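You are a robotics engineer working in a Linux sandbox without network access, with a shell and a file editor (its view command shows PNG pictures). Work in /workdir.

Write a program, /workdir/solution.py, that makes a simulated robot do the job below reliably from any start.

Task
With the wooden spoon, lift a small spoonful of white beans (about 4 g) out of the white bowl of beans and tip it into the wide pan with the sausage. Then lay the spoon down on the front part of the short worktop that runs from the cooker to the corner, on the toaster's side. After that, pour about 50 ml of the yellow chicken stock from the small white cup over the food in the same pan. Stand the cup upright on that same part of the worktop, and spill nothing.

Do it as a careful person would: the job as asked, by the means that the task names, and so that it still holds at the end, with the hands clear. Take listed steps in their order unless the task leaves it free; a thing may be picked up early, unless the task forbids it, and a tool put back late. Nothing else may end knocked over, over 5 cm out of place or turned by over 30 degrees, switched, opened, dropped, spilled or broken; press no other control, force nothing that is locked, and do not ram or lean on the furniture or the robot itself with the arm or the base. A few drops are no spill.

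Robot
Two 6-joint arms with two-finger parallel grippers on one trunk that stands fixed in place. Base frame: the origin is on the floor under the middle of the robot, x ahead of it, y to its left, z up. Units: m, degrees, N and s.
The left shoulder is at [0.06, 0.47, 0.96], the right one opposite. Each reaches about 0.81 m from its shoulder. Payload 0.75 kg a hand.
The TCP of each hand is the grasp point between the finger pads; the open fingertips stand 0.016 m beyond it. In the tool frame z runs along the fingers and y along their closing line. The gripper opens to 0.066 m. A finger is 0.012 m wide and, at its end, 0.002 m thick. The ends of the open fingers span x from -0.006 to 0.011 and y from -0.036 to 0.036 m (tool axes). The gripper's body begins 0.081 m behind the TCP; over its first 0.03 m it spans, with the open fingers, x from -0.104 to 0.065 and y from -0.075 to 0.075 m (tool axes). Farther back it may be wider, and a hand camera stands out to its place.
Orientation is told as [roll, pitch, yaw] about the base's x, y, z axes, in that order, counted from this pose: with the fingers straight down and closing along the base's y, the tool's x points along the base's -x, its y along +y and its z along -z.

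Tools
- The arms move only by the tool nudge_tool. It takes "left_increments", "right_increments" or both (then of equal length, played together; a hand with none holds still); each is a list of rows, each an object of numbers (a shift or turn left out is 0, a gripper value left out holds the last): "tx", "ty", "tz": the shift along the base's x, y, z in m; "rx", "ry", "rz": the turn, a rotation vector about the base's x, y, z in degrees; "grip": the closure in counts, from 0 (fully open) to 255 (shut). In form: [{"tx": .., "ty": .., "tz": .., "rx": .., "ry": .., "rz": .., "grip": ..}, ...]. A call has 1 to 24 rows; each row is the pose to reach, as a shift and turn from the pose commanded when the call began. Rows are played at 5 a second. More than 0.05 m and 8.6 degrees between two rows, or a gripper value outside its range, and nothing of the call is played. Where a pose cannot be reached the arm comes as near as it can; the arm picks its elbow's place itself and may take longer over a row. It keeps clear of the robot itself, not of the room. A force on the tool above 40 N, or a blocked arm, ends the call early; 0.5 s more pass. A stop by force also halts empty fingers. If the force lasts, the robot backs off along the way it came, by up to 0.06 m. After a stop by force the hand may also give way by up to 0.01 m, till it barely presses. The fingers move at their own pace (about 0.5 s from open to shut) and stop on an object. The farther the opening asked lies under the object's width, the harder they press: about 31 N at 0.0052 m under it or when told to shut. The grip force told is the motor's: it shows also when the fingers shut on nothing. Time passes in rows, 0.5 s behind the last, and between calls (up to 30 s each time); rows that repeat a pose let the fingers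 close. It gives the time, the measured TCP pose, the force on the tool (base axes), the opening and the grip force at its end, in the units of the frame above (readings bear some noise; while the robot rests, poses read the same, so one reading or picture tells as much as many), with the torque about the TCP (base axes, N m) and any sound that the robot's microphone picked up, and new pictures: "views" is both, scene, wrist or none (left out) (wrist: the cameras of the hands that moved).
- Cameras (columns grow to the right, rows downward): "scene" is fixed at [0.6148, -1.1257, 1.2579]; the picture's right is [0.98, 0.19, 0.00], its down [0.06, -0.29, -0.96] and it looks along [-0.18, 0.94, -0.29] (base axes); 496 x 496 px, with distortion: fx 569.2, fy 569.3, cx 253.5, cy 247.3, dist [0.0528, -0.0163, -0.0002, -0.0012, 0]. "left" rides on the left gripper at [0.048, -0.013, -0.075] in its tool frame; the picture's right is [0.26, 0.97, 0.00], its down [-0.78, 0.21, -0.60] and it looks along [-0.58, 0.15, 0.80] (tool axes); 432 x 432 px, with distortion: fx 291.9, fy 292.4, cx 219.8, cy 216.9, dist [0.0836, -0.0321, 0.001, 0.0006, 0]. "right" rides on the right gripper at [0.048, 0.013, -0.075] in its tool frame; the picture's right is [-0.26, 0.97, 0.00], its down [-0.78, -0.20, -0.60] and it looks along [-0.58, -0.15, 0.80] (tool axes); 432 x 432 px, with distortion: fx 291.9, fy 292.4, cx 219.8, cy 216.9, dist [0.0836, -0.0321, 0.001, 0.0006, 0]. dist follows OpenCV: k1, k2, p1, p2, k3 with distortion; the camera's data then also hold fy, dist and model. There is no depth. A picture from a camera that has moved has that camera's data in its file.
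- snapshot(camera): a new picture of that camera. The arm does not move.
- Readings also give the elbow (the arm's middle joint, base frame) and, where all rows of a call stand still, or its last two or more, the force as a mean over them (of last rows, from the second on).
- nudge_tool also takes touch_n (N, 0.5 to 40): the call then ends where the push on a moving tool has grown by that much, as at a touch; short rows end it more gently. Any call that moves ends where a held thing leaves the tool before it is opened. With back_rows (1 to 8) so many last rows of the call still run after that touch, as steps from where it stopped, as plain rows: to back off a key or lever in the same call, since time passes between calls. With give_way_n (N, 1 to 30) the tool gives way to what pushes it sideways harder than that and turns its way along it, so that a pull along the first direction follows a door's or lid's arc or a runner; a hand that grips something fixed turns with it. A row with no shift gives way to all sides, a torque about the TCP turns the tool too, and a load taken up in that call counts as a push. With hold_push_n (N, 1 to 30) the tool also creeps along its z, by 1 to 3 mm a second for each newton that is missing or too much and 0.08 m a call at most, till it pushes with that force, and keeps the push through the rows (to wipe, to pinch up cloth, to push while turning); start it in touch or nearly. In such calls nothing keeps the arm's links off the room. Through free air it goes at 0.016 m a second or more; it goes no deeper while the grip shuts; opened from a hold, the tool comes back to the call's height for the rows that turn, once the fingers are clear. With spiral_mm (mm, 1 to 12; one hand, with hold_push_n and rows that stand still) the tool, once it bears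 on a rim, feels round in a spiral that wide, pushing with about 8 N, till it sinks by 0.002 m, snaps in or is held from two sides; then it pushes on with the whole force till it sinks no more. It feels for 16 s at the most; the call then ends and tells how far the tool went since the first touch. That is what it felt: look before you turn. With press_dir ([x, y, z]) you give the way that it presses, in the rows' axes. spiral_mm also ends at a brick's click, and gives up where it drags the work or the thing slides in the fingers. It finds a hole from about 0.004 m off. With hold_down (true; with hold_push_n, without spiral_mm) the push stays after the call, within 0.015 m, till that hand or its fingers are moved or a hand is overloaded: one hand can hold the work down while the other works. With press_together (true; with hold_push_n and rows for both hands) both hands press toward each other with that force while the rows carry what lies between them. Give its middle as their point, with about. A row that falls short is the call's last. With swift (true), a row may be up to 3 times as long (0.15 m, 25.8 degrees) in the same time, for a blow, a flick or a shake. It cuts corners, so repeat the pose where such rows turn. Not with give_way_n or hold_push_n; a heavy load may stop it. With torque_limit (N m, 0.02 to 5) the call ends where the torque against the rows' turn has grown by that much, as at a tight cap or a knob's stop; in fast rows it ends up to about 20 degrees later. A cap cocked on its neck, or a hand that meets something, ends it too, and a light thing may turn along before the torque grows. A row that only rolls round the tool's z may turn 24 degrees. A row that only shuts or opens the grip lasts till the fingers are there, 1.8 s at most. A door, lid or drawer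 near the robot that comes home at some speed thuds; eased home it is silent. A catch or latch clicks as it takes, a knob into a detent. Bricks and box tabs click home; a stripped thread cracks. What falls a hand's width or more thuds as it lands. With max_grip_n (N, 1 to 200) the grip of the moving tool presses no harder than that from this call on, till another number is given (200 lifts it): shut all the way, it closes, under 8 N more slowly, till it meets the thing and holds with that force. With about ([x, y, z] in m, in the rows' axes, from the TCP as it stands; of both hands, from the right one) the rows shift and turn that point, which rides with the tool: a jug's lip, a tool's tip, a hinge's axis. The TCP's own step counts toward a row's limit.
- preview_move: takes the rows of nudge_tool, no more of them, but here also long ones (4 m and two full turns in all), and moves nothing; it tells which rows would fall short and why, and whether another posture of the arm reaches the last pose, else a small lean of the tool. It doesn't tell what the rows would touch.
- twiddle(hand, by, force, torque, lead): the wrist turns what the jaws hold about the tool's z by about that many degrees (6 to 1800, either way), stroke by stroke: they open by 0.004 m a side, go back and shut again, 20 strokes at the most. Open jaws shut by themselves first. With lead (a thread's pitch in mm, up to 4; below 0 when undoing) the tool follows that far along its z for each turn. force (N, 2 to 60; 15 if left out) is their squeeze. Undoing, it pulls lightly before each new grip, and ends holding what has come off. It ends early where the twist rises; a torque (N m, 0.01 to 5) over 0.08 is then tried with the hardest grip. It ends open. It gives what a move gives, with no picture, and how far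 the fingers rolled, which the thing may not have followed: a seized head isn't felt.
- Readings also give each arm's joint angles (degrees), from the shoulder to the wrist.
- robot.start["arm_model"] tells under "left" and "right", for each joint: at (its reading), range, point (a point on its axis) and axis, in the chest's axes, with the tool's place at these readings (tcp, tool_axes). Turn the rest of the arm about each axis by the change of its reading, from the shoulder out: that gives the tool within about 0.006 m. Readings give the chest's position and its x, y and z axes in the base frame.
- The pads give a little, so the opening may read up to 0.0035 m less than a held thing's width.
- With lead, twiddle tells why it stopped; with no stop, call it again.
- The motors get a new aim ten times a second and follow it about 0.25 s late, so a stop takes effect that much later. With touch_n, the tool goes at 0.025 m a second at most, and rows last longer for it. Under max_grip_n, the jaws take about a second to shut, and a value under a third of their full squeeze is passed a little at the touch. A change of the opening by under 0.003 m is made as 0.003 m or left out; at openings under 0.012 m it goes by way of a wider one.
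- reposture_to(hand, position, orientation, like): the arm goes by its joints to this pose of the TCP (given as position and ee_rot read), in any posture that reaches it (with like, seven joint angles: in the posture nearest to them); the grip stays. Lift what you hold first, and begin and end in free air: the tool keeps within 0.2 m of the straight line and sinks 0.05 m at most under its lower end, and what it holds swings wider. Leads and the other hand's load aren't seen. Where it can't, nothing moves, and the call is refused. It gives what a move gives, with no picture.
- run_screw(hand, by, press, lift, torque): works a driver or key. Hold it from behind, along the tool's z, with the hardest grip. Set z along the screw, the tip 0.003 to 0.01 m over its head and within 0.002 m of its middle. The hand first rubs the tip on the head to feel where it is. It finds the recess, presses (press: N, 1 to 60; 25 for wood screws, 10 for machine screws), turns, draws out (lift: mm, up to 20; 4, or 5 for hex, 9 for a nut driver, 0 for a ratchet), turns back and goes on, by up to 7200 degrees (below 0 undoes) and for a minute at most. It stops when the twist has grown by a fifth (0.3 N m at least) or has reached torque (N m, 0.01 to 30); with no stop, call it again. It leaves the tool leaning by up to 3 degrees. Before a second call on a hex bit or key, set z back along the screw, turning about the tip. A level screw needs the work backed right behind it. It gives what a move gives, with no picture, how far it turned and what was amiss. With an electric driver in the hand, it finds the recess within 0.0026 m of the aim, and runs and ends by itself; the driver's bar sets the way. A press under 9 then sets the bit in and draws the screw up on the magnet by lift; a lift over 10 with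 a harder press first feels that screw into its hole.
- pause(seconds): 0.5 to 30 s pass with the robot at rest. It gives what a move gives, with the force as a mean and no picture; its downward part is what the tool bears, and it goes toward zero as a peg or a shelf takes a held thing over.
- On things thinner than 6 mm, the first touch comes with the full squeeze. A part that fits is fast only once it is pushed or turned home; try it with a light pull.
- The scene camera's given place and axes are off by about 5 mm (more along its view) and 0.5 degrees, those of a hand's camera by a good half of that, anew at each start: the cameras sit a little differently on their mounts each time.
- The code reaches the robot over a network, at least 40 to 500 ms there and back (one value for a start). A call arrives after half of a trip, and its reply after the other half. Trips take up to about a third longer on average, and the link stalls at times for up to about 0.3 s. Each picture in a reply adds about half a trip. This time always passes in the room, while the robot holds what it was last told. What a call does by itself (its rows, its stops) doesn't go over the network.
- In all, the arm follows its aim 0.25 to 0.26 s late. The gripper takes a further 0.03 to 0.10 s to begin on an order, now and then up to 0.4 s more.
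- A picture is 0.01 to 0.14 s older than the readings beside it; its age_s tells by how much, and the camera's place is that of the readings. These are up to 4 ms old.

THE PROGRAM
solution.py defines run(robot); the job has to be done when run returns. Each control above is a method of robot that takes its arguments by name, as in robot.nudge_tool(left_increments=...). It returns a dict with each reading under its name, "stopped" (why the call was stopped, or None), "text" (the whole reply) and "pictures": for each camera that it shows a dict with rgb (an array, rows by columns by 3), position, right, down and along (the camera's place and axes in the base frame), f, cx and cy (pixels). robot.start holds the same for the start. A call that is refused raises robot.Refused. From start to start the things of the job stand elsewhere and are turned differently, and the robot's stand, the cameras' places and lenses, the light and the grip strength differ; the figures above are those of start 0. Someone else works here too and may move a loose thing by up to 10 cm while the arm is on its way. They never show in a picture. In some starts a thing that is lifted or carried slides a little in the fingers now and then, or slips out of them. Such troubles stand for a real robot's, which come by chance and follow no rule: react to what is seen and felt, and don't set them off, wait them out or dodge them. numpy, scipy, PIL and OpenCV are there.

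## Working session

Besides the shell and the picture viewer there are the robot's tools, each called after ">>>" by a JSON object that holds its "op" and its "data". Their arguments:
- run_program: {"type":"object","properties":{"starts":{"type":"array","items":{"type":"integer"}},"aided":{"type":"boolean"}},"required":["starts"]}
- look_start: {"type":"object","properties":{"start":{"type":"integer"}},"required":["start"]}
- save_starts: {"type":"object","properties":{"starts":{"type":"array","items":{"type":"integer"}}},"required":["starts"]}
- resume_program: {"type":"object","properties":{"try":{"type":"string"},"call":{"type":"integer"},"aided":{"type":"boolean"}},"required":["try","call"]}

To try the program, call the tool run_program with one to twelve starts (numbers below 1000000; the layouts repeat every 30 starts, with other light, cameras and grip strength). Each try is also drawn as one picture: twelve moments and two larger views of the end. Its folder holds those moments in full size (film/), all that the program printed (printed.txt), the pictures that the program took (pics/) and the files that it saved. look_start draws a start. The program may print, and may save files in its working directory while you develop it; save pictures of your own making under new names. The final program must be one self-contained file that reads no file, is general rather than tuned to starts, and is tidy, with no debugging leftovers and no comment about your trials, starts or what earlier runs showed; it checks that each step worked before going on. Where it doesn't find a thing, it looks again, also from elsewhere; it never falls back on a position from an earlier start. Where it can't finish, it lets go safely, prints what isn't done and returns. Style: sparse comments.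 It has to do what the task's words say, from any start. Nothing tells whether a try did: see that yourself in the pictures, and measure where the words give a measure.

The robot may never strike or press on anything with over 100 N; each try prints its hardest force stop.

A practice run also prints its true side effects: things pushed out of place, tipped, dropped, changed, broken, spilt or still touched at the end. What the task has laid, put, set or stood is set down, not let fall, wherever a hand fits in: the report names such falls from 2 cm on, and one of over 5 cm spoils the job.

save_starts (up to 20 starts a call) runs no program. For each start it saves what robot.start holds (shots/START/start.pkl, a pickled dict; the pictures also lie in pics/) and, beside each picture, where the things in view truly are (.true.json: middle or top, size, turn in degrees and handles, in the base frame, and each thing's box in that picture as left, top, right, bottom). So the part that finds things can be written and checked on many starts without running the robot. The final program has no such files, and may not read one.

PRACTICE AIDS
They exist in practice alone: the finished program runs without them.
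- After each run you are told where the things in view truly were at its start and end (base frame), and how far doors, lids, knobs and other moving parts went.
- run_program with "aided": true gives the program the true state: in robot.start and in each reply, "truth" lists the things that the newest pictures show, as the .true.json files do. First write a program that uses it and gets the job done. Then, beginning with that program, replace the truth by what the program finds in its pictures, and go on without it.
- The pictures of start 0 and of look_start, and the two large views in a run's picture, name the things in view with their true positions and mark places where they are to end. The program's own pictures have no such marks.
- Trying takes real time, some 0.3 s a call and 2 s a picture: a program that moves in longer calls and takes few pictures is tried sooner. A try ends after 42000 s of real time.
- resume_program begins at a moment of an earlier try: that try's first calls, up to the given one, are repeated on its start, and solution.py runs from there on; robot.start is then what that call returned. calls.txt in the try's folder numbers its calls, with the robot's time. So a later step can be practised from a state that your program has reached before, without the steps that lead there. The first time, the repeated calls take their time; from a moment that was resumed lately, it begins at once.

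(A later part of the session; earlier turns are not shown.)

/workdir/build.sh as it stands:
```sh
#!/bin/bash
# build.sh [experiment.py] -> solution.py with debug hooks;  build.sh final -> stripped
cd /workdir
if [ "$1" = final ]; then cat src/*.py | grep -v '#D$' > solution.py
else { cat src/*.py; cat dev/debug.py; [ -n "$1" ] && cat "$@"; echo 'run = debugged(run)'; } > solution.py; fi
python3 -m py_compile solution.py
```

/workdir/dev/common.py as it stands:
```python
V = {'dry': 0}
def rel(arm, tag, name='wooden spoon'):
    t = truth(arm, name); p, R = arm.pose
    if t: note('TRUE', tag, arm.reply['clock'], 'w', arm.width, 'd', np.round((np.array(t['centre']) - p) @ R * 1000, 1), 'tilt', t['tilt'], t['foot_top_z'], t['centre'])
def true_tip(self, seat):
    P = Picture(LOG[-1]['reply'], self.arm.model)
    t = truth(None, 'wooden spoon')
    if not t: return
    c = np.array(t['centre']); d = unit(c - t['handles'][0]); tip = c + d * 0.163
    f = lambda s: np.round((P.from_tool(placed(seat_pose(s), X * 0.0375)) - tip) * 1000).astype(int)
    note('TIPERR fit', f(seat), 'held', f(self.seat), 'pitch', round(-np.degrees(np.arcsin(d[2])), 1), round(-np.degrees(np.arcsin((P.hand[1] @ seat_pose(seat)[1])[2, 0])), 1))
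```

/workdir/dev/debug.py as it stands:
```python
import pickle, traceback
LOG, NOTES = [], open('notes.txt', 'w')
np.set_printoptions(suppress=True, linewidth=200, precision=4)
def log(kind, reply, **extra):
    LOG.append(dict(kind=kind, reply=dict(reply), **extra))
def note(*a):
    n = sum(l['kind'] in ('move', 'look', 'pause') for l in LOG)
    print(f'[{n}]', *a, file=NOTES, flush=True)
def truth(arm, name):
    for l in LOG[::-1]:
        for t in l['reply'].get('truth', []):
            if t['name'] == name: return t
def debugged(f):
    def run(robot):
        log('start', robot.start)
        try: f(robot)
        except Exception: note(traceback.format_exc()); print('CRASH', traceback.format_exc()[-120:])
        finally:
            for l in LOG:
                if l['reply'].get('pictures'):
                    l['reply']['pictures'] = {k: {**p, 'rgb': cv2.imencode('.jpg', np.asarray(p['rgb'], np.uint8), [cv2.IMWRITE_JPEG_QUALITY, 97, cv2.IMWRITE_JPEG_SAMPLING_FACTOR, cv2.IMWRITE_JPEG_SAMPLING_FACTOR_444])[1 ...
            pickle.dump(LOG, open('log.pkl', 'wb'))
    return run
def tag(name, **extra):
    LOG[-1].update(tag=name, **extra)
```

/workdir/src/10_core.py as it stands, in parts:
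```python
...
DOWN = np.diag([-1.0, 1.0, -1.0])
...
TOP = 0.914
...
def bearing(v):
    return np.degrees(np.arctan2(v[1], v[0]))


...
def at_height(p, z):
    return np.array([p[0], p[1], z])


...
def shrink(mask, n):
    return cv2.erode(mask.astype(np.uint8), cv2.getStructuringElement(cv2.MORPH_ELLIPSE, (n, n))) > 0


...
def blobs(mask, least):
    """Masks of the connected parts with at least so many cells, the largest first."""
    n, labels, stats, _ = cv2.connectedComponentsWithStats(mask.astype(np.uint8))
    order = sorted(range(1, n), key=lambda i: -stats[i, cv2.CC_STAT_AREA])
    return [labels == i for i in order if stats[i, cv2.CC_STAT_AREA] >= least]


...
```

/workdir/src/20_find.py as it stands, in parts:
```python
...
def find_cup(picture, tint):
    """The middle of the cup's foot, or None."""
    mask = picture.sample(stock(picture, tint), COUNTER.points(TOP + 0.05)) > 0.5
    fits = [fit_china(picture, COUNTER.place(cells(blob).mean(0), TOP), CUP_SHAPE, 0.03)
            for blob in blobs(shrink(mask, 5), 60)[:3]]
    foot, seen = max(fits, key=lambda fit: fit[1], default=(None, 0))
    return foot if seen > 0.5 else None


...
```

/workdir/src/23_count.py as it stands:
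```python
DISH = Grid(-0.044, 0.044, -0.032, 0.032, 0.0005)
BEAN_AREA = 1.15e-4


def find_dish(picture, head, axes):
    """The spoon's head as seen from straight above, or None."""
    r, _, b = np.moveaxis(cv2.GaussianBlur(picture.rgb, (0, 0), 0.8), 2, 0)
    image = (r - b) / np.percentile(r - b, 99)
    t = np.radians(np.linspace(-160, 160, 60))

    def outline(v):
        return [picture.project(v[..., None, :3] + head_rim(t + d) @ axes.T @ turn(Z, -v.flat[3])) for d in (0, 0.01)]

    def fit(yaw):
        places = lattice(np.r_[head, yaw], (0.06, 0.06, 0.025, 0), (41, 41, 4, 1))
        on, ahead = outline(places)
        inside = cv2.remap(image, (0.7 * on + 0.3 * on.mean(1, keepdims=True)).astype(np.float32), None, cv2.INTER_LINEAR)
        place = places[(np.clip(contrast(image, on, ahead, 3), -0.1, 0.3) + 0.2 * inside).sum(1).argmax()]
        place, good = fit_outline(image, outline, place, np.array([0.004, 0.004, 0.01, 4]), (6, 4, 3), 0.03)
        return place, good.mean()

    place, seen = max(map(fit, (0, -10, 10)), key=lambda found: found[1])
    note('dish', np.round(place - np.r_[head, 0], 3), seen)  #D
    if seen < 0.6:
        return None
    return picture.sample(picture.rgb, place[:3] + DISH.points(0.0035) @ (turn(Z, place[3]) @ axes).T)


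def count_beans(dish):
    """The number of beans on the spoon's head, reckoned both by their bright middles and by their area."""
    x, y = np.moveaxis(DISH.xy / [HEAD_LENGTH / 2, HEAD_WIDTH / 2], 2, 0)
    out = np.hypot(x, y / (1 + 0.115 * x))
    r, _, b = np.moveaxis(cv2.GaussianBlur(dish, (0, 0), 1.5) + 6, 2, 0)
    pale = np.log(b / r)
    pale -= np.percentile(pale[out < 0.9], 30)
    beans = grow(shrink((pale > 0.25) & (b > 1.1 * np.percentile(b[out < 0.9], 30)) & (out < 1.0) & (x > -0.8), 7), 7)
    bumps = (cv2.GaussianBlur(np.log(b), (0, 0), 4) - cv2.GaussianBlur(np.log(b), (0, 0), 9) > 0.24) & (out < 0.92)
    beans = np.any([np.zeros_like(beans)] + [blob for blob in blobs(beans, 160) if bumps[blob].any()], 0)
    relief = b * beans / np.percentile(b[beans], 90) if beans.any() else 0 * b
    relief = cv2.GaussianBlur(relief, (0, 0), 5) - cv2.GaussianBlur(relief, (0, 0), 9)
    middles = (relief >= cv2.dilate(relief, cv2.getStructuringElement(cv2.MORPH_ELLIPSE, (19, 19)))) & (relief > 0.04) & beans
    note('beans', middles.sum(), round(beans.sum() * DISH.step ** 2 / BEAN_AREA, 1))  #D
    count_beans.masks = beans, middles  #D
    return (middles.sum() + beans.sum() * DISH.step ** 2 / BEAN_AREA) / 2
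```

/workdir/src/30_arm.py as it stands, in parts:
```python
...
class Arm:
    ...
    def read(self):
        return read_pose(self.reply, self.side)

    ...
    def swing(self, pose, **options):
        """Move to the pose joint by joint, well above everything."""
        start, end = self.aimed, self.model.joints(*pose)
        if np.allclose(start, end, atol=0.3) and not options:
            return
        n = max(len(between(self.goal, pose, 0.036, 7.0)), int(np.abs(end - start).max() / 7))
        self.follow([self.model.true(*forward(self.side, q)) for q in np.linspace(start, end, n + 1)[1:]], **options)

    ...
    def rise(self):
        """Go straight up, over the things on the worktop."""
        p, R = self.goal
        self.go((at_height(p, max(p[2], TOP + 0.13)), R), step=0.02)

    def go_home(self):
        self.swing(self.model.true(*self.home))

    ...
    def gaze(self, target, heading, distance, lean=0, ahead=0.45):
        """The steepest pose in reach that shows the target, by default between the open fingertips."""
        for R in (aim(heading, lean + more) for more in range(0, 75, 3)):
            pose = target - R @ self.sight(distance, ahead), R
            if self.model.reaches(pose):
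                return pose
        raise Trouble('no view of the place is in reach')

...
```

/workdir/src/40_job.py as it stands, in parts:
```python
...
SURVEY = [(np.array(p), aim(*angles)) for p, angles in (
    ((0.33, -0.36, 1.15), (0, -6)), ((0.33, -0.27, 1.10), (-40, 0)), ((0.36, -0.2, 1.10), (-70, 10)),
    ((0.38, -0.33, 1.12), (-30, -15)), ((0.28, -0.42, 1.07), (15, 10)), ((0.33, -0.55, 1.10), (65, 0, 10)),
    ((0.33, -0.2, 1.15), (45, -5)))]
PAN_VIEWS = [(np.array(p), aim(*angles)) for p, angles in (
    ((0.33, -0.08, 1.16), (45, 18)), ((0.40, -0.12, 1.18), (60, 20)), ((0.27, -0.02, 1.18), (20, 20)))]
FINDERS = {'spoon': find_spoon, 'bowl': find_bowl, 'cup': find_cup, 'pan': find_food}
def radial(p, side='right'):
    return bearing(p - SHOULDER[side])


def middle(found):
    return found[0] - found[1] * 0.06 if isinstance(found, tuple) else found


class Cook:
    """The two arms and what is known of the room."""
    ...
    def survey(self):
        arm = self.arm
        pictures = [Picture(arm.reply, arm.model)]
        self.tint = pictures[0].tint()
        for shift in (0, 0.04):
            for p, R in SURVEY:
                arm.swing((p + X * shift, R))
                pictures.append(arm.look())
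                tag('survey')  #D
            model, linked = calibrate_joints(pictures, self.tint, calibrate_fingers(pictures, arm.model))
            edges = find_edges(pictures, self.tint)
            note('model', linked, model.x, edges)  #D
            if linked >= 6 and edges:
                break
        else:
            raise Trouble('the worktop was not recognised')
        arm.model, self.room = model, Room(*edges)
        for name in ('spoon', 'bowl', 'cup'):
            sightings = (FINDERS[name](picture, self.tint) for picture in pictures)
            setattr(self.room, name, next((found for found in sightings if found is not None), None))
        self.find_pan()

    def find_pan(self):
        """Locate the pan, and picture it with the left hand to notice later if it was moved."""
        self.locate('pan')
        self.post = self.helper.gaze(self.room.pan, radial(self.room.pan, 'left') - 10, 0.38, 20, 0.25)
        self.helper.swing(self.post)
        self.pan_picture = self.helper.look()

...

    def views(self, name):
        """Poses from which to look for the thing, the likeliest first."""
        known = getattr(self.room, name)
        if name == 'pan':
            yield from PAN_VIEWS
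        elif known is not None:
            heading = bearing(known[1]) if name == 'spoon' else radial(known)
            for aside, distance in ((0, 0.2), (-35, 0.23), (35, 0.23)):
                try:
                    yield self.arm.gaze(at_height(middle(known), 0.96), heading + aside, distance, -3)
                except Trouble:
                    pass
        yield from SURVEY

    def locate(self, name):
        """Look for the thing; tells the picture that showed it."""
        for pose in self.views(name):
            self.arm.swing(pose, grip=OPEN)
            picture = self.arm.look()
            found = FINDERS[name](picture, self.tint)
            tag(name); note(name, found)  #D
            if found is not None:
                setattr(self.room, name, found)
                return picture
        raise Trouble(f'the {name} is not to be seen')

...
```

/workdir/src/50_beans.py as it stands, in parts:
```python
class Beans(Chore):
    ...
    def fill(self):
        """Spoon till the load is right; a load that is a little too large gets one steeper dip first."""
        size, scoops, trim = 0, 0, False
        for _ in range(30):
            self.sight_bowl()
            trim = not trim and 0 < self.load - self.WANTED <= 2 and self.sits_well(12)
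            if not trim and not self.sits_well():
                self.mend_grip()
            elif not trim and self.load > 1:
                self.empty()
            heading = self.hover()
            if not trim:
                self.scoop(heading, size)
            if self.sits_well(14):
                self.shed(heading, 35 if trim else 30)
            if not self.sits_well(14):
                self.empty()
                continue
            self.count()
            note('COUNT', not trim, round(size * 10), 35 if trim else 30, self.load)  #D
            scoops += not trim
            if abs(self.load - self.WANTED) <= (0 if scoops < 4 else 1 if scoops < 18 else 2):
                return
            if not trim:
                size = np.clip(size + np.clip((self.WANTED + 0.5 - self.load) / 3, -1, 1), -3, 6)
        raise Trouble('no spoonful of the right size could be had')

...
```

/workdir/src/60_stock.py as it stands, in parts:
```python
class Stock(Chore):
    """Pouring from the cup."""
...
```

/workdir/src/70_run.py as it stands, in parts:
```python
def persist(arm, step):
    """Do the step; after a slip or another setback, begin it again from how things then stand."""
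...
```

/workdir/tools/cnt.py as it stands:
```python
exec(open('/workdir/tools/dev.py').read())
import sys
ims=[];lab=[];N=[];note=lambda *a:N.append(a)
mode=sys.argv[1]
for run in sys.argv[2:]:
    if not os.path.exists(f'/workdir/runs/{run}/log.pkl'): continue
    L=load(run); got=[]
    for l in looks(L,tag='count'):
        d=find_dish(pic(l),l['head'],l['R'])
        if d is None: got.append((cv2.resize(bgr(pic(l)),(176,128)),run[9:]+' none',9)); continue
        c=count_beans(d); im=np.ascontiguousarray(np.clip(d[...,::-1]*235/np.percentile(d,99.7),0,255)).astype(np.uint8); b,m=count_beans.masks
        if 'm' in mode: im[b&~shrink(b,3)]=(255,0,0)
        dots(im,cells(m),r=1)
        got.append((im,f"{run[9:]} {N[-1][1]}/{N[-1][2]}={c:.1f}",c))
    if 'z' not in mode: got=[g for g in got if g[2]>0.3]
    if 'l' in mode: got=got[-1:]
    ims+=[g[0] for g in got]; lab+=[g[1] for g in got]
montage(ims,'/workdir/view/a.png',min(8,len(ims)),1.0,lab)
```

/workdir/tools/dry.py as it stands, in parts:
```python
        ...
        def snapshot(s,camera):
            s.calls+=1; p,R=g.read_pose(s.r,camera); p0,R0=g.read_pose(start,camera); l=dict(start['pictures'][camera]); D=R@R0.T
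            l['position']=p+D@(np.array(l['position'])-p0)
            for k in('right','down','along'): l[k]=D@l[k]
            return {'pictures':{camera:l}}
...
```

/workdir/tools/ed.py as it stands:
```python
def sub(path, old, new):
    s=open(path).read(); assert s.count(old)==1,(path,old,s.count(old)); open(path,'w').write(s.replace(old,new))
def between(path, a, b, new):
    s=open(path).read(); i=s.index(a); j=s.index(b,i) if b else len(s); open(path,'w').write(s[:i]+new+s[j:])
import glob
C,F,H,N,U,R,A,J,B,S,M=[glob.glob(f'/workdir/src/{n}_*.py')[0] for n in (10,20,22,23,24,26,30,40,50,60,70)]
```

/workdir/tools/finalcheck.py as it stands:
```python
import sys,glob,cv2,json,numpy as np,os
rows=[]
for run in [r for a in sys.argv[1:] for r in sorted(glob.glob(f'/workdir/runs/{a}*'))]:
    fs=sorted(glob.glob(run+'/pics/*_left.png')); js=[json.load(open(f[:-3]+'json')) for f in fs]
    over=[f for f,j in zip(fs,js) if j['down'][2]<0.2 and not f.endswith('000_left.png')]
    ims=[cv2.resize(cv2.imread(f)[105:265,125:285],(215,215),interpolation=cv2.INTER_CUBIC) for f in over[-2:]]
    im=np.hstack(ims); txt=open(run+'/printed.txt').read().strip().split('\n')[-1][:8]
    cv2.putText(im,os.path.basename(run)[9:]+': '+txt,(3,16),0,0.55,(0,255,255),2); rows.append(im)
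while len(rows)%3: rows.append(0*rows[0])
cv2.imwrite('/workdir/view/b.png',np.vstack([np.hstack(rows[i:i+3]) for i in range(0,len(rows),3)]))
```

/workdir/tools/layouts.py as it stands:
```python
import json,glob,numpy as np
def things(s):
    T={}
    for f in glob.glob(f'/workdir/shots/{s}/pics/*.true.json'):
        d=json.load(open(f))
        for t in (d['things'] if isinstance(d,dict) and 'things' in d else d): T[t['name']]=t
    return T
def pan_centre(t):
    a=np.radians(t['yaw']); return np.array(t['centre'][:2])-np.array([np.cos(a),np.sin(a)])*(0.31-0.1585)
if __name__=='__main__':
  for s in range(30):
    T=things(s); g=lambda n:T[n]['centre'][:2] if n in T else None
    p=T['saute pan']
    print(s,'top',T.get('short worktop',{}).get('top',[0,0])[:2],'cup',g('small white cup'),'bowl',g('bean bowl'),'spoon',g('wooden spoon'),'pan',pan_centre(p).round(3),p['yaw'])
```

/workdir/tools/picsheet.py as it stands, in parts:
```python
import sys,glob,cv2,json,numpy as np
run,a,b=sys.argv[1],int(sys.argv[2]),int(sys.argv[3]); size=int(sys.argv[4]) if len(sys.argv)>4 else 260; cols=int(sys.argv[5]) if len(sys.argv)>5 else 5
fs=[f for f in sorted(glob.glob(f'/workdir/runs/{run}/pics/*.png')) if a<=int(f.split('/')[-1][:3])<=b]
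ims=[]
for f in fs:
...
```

View /workdir/view/a.png

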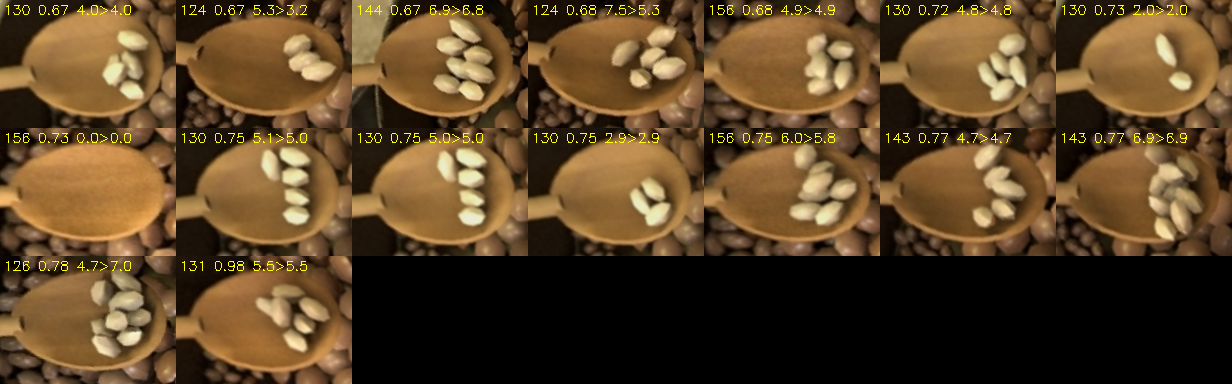

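```bash
cd /workdir && cat > /tmp/e3.py <<'EOF'
exec(open('tools/ed.py').read())
sub(N, "    if seen < 0.6:\n", "    if seen < 0.55:\n")
sub(N, "BEAN_AREA = 1.15e-4\n", "BEAN_AREA, OVERLAP = 1.15e-4, 0.035\n")
sub(N, "    return (middles.sum() + beans.sum() * DISH.step ** 2 / BEAN_AREA) / 2\n", "    return (1 + OVERLAP) * (middles.sum() + beans.sum() * DISH.step ** 2 / BEAN_AREA) / 2\n")
sub(B, "        for _ in range(30):\n", "        for _ in range(40):\n")
sub(B, "(0 if scoops < 4 else 1 if scoops < 18 else 2)", "(0 if scoops < 9 else 1 if scoops < 20 else 2)")
between(J, "        for name in ('spoon', 'bowl', 'cup'):", "    def find_pan", """        names = 'spoon', 'bowl', 'cup'
        for name in names:
            sightings = (FINDERS[name](picture, self.tint) for picture in pictures)
            setattr(self.room, name, next((found for found in sightings if found is not None), None))
        for name in names:
            if getattr(self.room, name) is None:
                self.locate(name)
        self.find_pan()

""")
between(J, "    def views(self, name):", "    def locate", '''    def views_of(self, spot, heading, ways):
        for aside, distance in ways:
            try:
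                yield self.arm.gaze(at_height(spot, 0.96), heading + aside, distance, -3)
            except Trouble:
                pass

    def views(self, name):
        """Poses from which to look for the thing: where it was last seen, then all over the worktop."""
        room, known = self.room, getattr(self.room, name)
        if name == 'pan':
            yield from PAN_VIEWS + SURVEY
            return
        if known is not None:
            heading = bearing(known[1]) if name == 'spoon' else radial(known)
            yield from self.views_of(middle(known), heading, ((0, 0.2), (-35, 0.23), (35, 0.23)))
        yield from SURVEY
        for along, deep in product(np.arange(0.04, 0.5, 0.085), (0.21, 0.1)):
            spot = np.array([room.front + deep, room.side - along, TOP])
            yield from self.views_of(spot, radial(spot), [(0, 0.23)])

''')
sub(F, "for blob in blobs(shrink(mask, 5), 60)[:3]]", "for blob in blobs(shrink(mask, 5), 60)[:6]]")
EOF
python3 /tmp/e3.py && ./build.sh dev/common.py && OMP_NUM_THREADS=1 python3 tools/dry.py 'range(30)' '[0]' SETBACK 2>&1 | tail -5; python3 tools/cnt.py l $(ls runs | grep -E '^03[012]'); cat tools/dry_stubs.py
```

```text
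30 runs 0 bad; rows 1043.0 calls 172.0
seq=[2,7,4,0,0,0]+[5,3]*40
G.update(true_tip=lambda *a:None, truth=lambda *a:{'centre':0}, rel=lambda *a,**k:None, find_spoon=lambda *a:W['spoon'], find_bowl=lambda *a:W['bowl'], find_dish=lambda *a:1, count_beans=lambda d,seq=seq:seq.pop(0))
G.update(handle_shift=lambda *a:None,food_shift=lambda *a:np.zeros(3))
```

View /workdir/view/a.png

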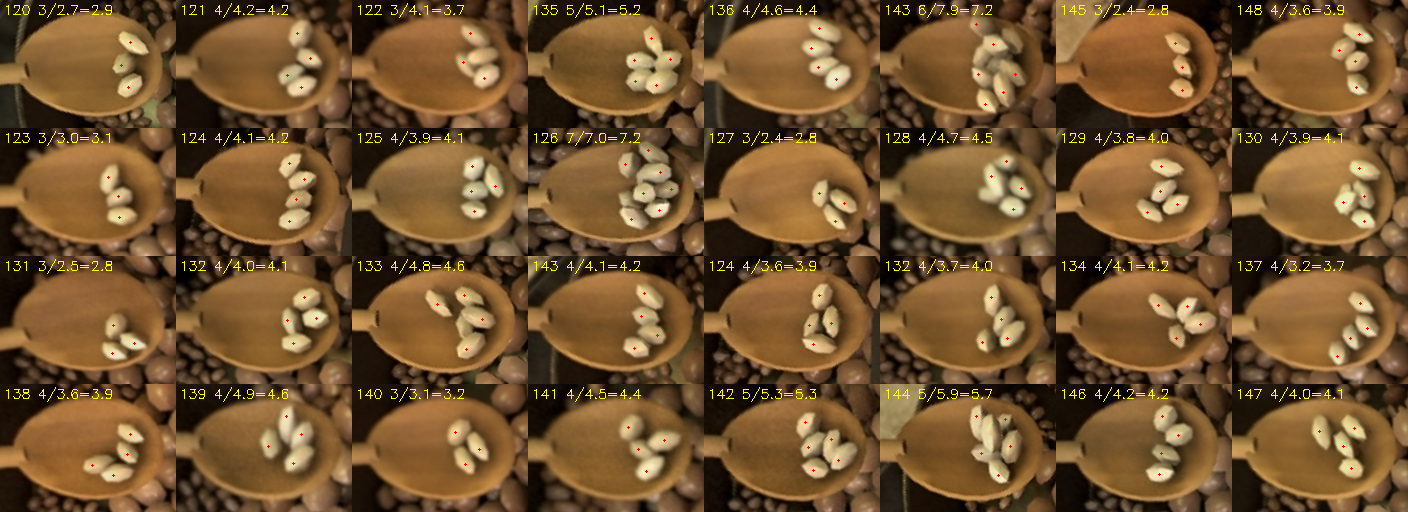

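```bash
cd /workdir && cat >> tools/dry_stubs.py <<'EOF'
if os.environ.get('NOCUP'): G['FINDERS']['cup']=lambda *a:None
EOF
NOCUP=1 OMP_NUM_THREADS=1 python3 tools/dry.py 'range(30)' '[0]' SETBACK 2>&1 | tail -8 | cut -c1-300
cat > dev/stockonly.py <<'EOF'
def run(robot):
    cook = Cook(robot); cook.arm.swing(SURVEY[0]); cook.arm.reply = {**cook.arm.reply, 'pictures': robot.snapshot(camera='right')['pictures']}
    cook.arm.home = np.array([0.2848, -0.3072, 1.193]), DOWN; cook.helper.home = np.array([0.3, 0.47, 1.19]), DOWN
    cook.survey(); broth = Stock(cook)
    persist(cook.arm, broth.serve); persist(cook.arm, broth.put_away); print(broth.poured)
    cook.arm.rise(); cook.arm.go_home(); cook.helper.go_home()
EOF
./build.sh dev/common.py dev/stockonly.py
```

```text
0,1,2,3,4,5,6,7,8,9,10,11,12,13,14,15,16,17,18,19,20,21,22,23,24,25,26,27,28,29 ok  ['Not done: tip the beans into the pan, lay the spoon down, pour the stock, stand the cup on the worktop (the cup is not to be seen).']
30 runs 30 bad; rows 167.0 calls 54.0
```

>>> {"op": "resume_program", "data": {"try": "035_start154", "call": 219}}

```text
start 154: the program ran to its end; ended at 568 s after 75 calls; force stops 0; side effects: spilled 21 ml or g; something was spilt; picture: runs/036_start154/film.png
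truly, at the start (base frame, m): wooden spoon middle [0.352, -0.402, 0.92], turned 93.0 degrees; bean bowl middle [0.478, -0.49, 0.95], turned -90.0 degrees; saute pan middle [0.316, -0.006, 0.967], turned -171.0 degrees; short worktop top [0.47, -0.44, 0.914], turned -90.0 degrees; small white cup middle [0.499, -0.281, 0.95], turned -155.0 degrees; phone middle [0.375, 0.645, 0.918], turned -72.0 degrees; saucepan middle [0.626, 0.47, 0.992], turned 142.0 degrees; toaster cancel button middle [0.595, -0.518, 0.952], slid to -0.0 (shut 0.0, open 0.002)
truly, at the end (base frame, m): wooden spoon middle [0.358, -0.353, 0.92], turned 91.0 degrees; bean bowl middle [0.478, -0.49, 0.95], turned -90.0 degrees; saute pan middle [0.316, -0.006, 0.967], turned -171.0 degrees; short worktop top [0.47, -0.44, 0.914], turned -90.0 degrees; small white cup middle [0.464, -0.34, 0.95], turned 110.0 degrees; phone middle [0.375, 0.645, 0.918], turned -72.0 degrees; salt pig middle [0.651, -0.299, 0.973], turned -108.0 degrees; saucepan middle [0.626, 0.47, 0.992], turned 142.0 degrees; toaster cancel button middle [0.595, -0.518, 0.952], slid to -0.0 (shut 0.0, open 0.002)
truly, parts that move: toaster cancel button slides from 0 (shut) to 2 (open) mm: -0 at the start, -0 to -0 on the way, -0 at the end; toaster browning dial turns from 0 (shut) to 250 (open) degrees: 100 at the start, 100 to 100 on the way, 100 at the end; gadget drawer slides from 0 (shut) to 380 (open) mm: 0 at the start, 0 to 0 on the way, 0 at the end; toaster lever slides from 0 (shut) to 76 (open) mm: -0 at the start, -0 to -0 on the way, -0 at the end; microwave start button slides from 0 (shut) to 2 (open) mm: -0 at the start, -0 to -0 on the way, -0 at the end; microwave time dial turns from 0 (shut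) to 240 (open) degrees: 0 at the start, 0 to 0 on the way, 0 at the end; rear right ring knob turns from 0 (shut) to 165 (open) degrees: 0 at the start, 0 to 0 on the way, 0 at the end; oven dial turns from 0 (shut) to 260 (open) degrees: 0 at the start, 0 to 0 on the way, 0 at the end
53.713699919911264
```

```bash
cd /workdir; grep -v "   err" runs/036_start154/notes.txt | cut -c1-150 | grep -vE "hold|headroom" | head -40
```

```text
[14] fingers [-5.8 -1.   6.6] 0.6833333333333333
[14] model 8 [-0.0702  0.1727 -3.6321 -0.2924 -4.0915 -0.0509 -0.137  -0.0013  0.002  -0.0027 -0.0006] (np.float64(0.2990000000000001), np.float64(-0.
[16] pan [ 0.4284 -0.0138  0.944 ]
[20] pan [ 0.4245 -0.0054  0.944 ]
[24] cup [ 0.5032 -0.2406  0.914 ]
[26] cup [ 0.5032 -0.2404  0.914 ]
[28] GAUGE [ 0.503  -0.2402  0.914 ] 1.0 0.025542701807732972
[28] RESULT 0
[28] stance 0.02 [ 0.503  -0.2402  0.914 ] 24 [ 0.  0.  0. 55.  0.]
[32] hover [-0.0006 -0.      0.    ] 0.43333333333333335
[36] straddle [-0.0004  0.0004  0.0011 55.9184  0.2347] 0.8771929824561403
[38]    HOLD [-0.001  -0.0013  0.0007 54.92    0.    ]
[51] food 0.62 0.62 [0 0]
[54] food 0.59 0.59 [0 0]
[55] PLAN final 80.10159284597577 off 0.0 heading -50.0 [np.float64(1.02), np.float64(1.012), np.float64(0.992)]
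[64] stance 0.02 [ 0.469 -0.35   0.914] -56 [-0.01   -0.0013 -0.0029 60.9125  0.    ]
[72] GAUGE [ 0.4651 -0.3513  0.914 ] 1.0 0.061851822213809214
[72] RESULT 53.713699919911264
```

View /workdir/runs/036_start154/film.png

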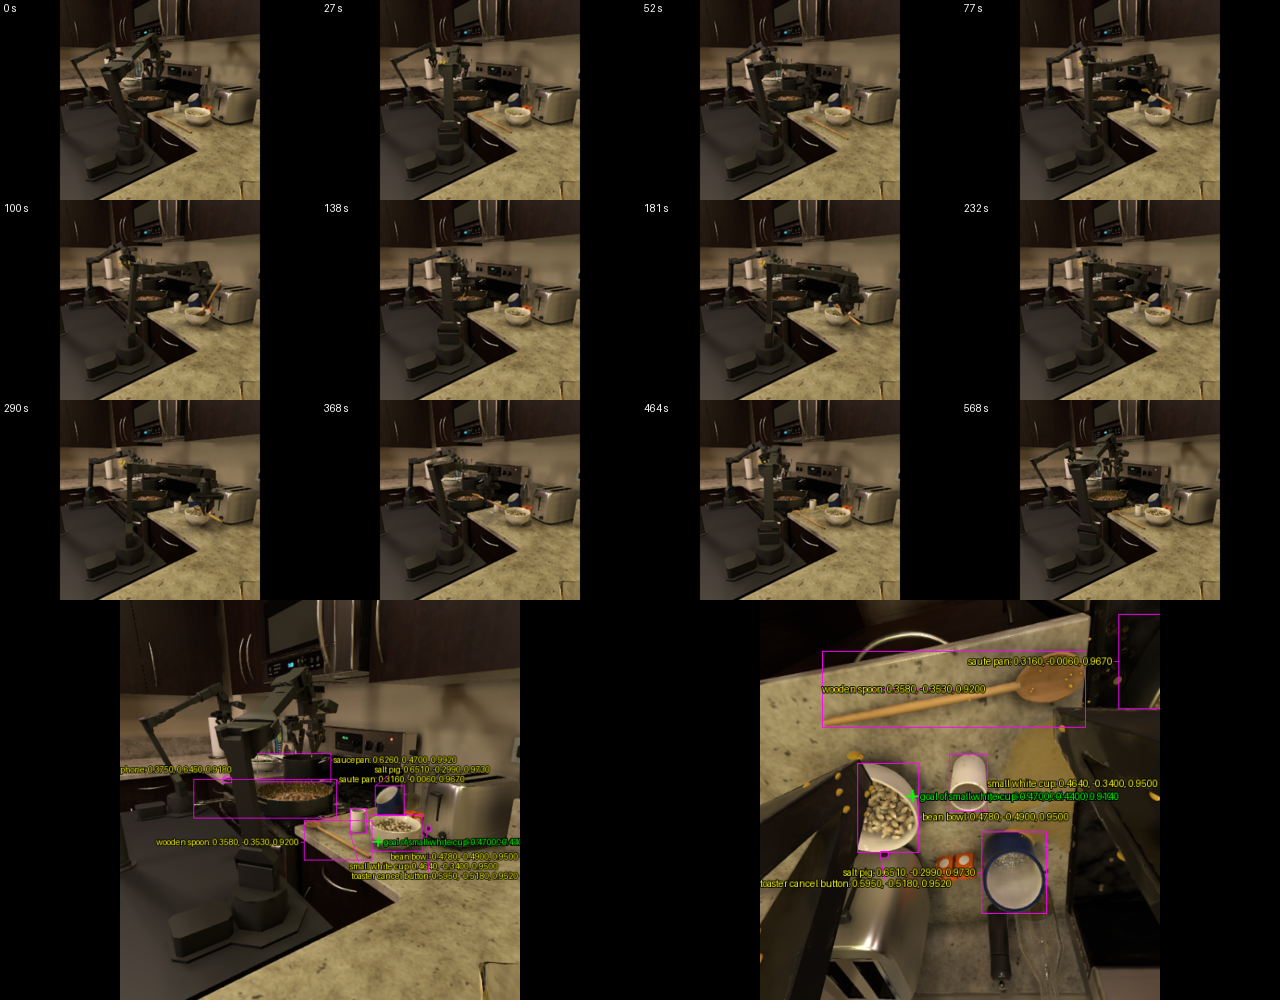

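```bash
cd /workdir && cp runs/035_start149/solution.py solution_035_final.py && ./build.sh final && cp -r src src_bak_037 && grep -nE "\b(note|tag|rel|log|true_tip|truth|traceback|pickle|open)\(|V\[" solution.py | grep -v "np.log"; diff solution_035_final.py solution.py | grep -c '^[<>]'
```

```text
55
```

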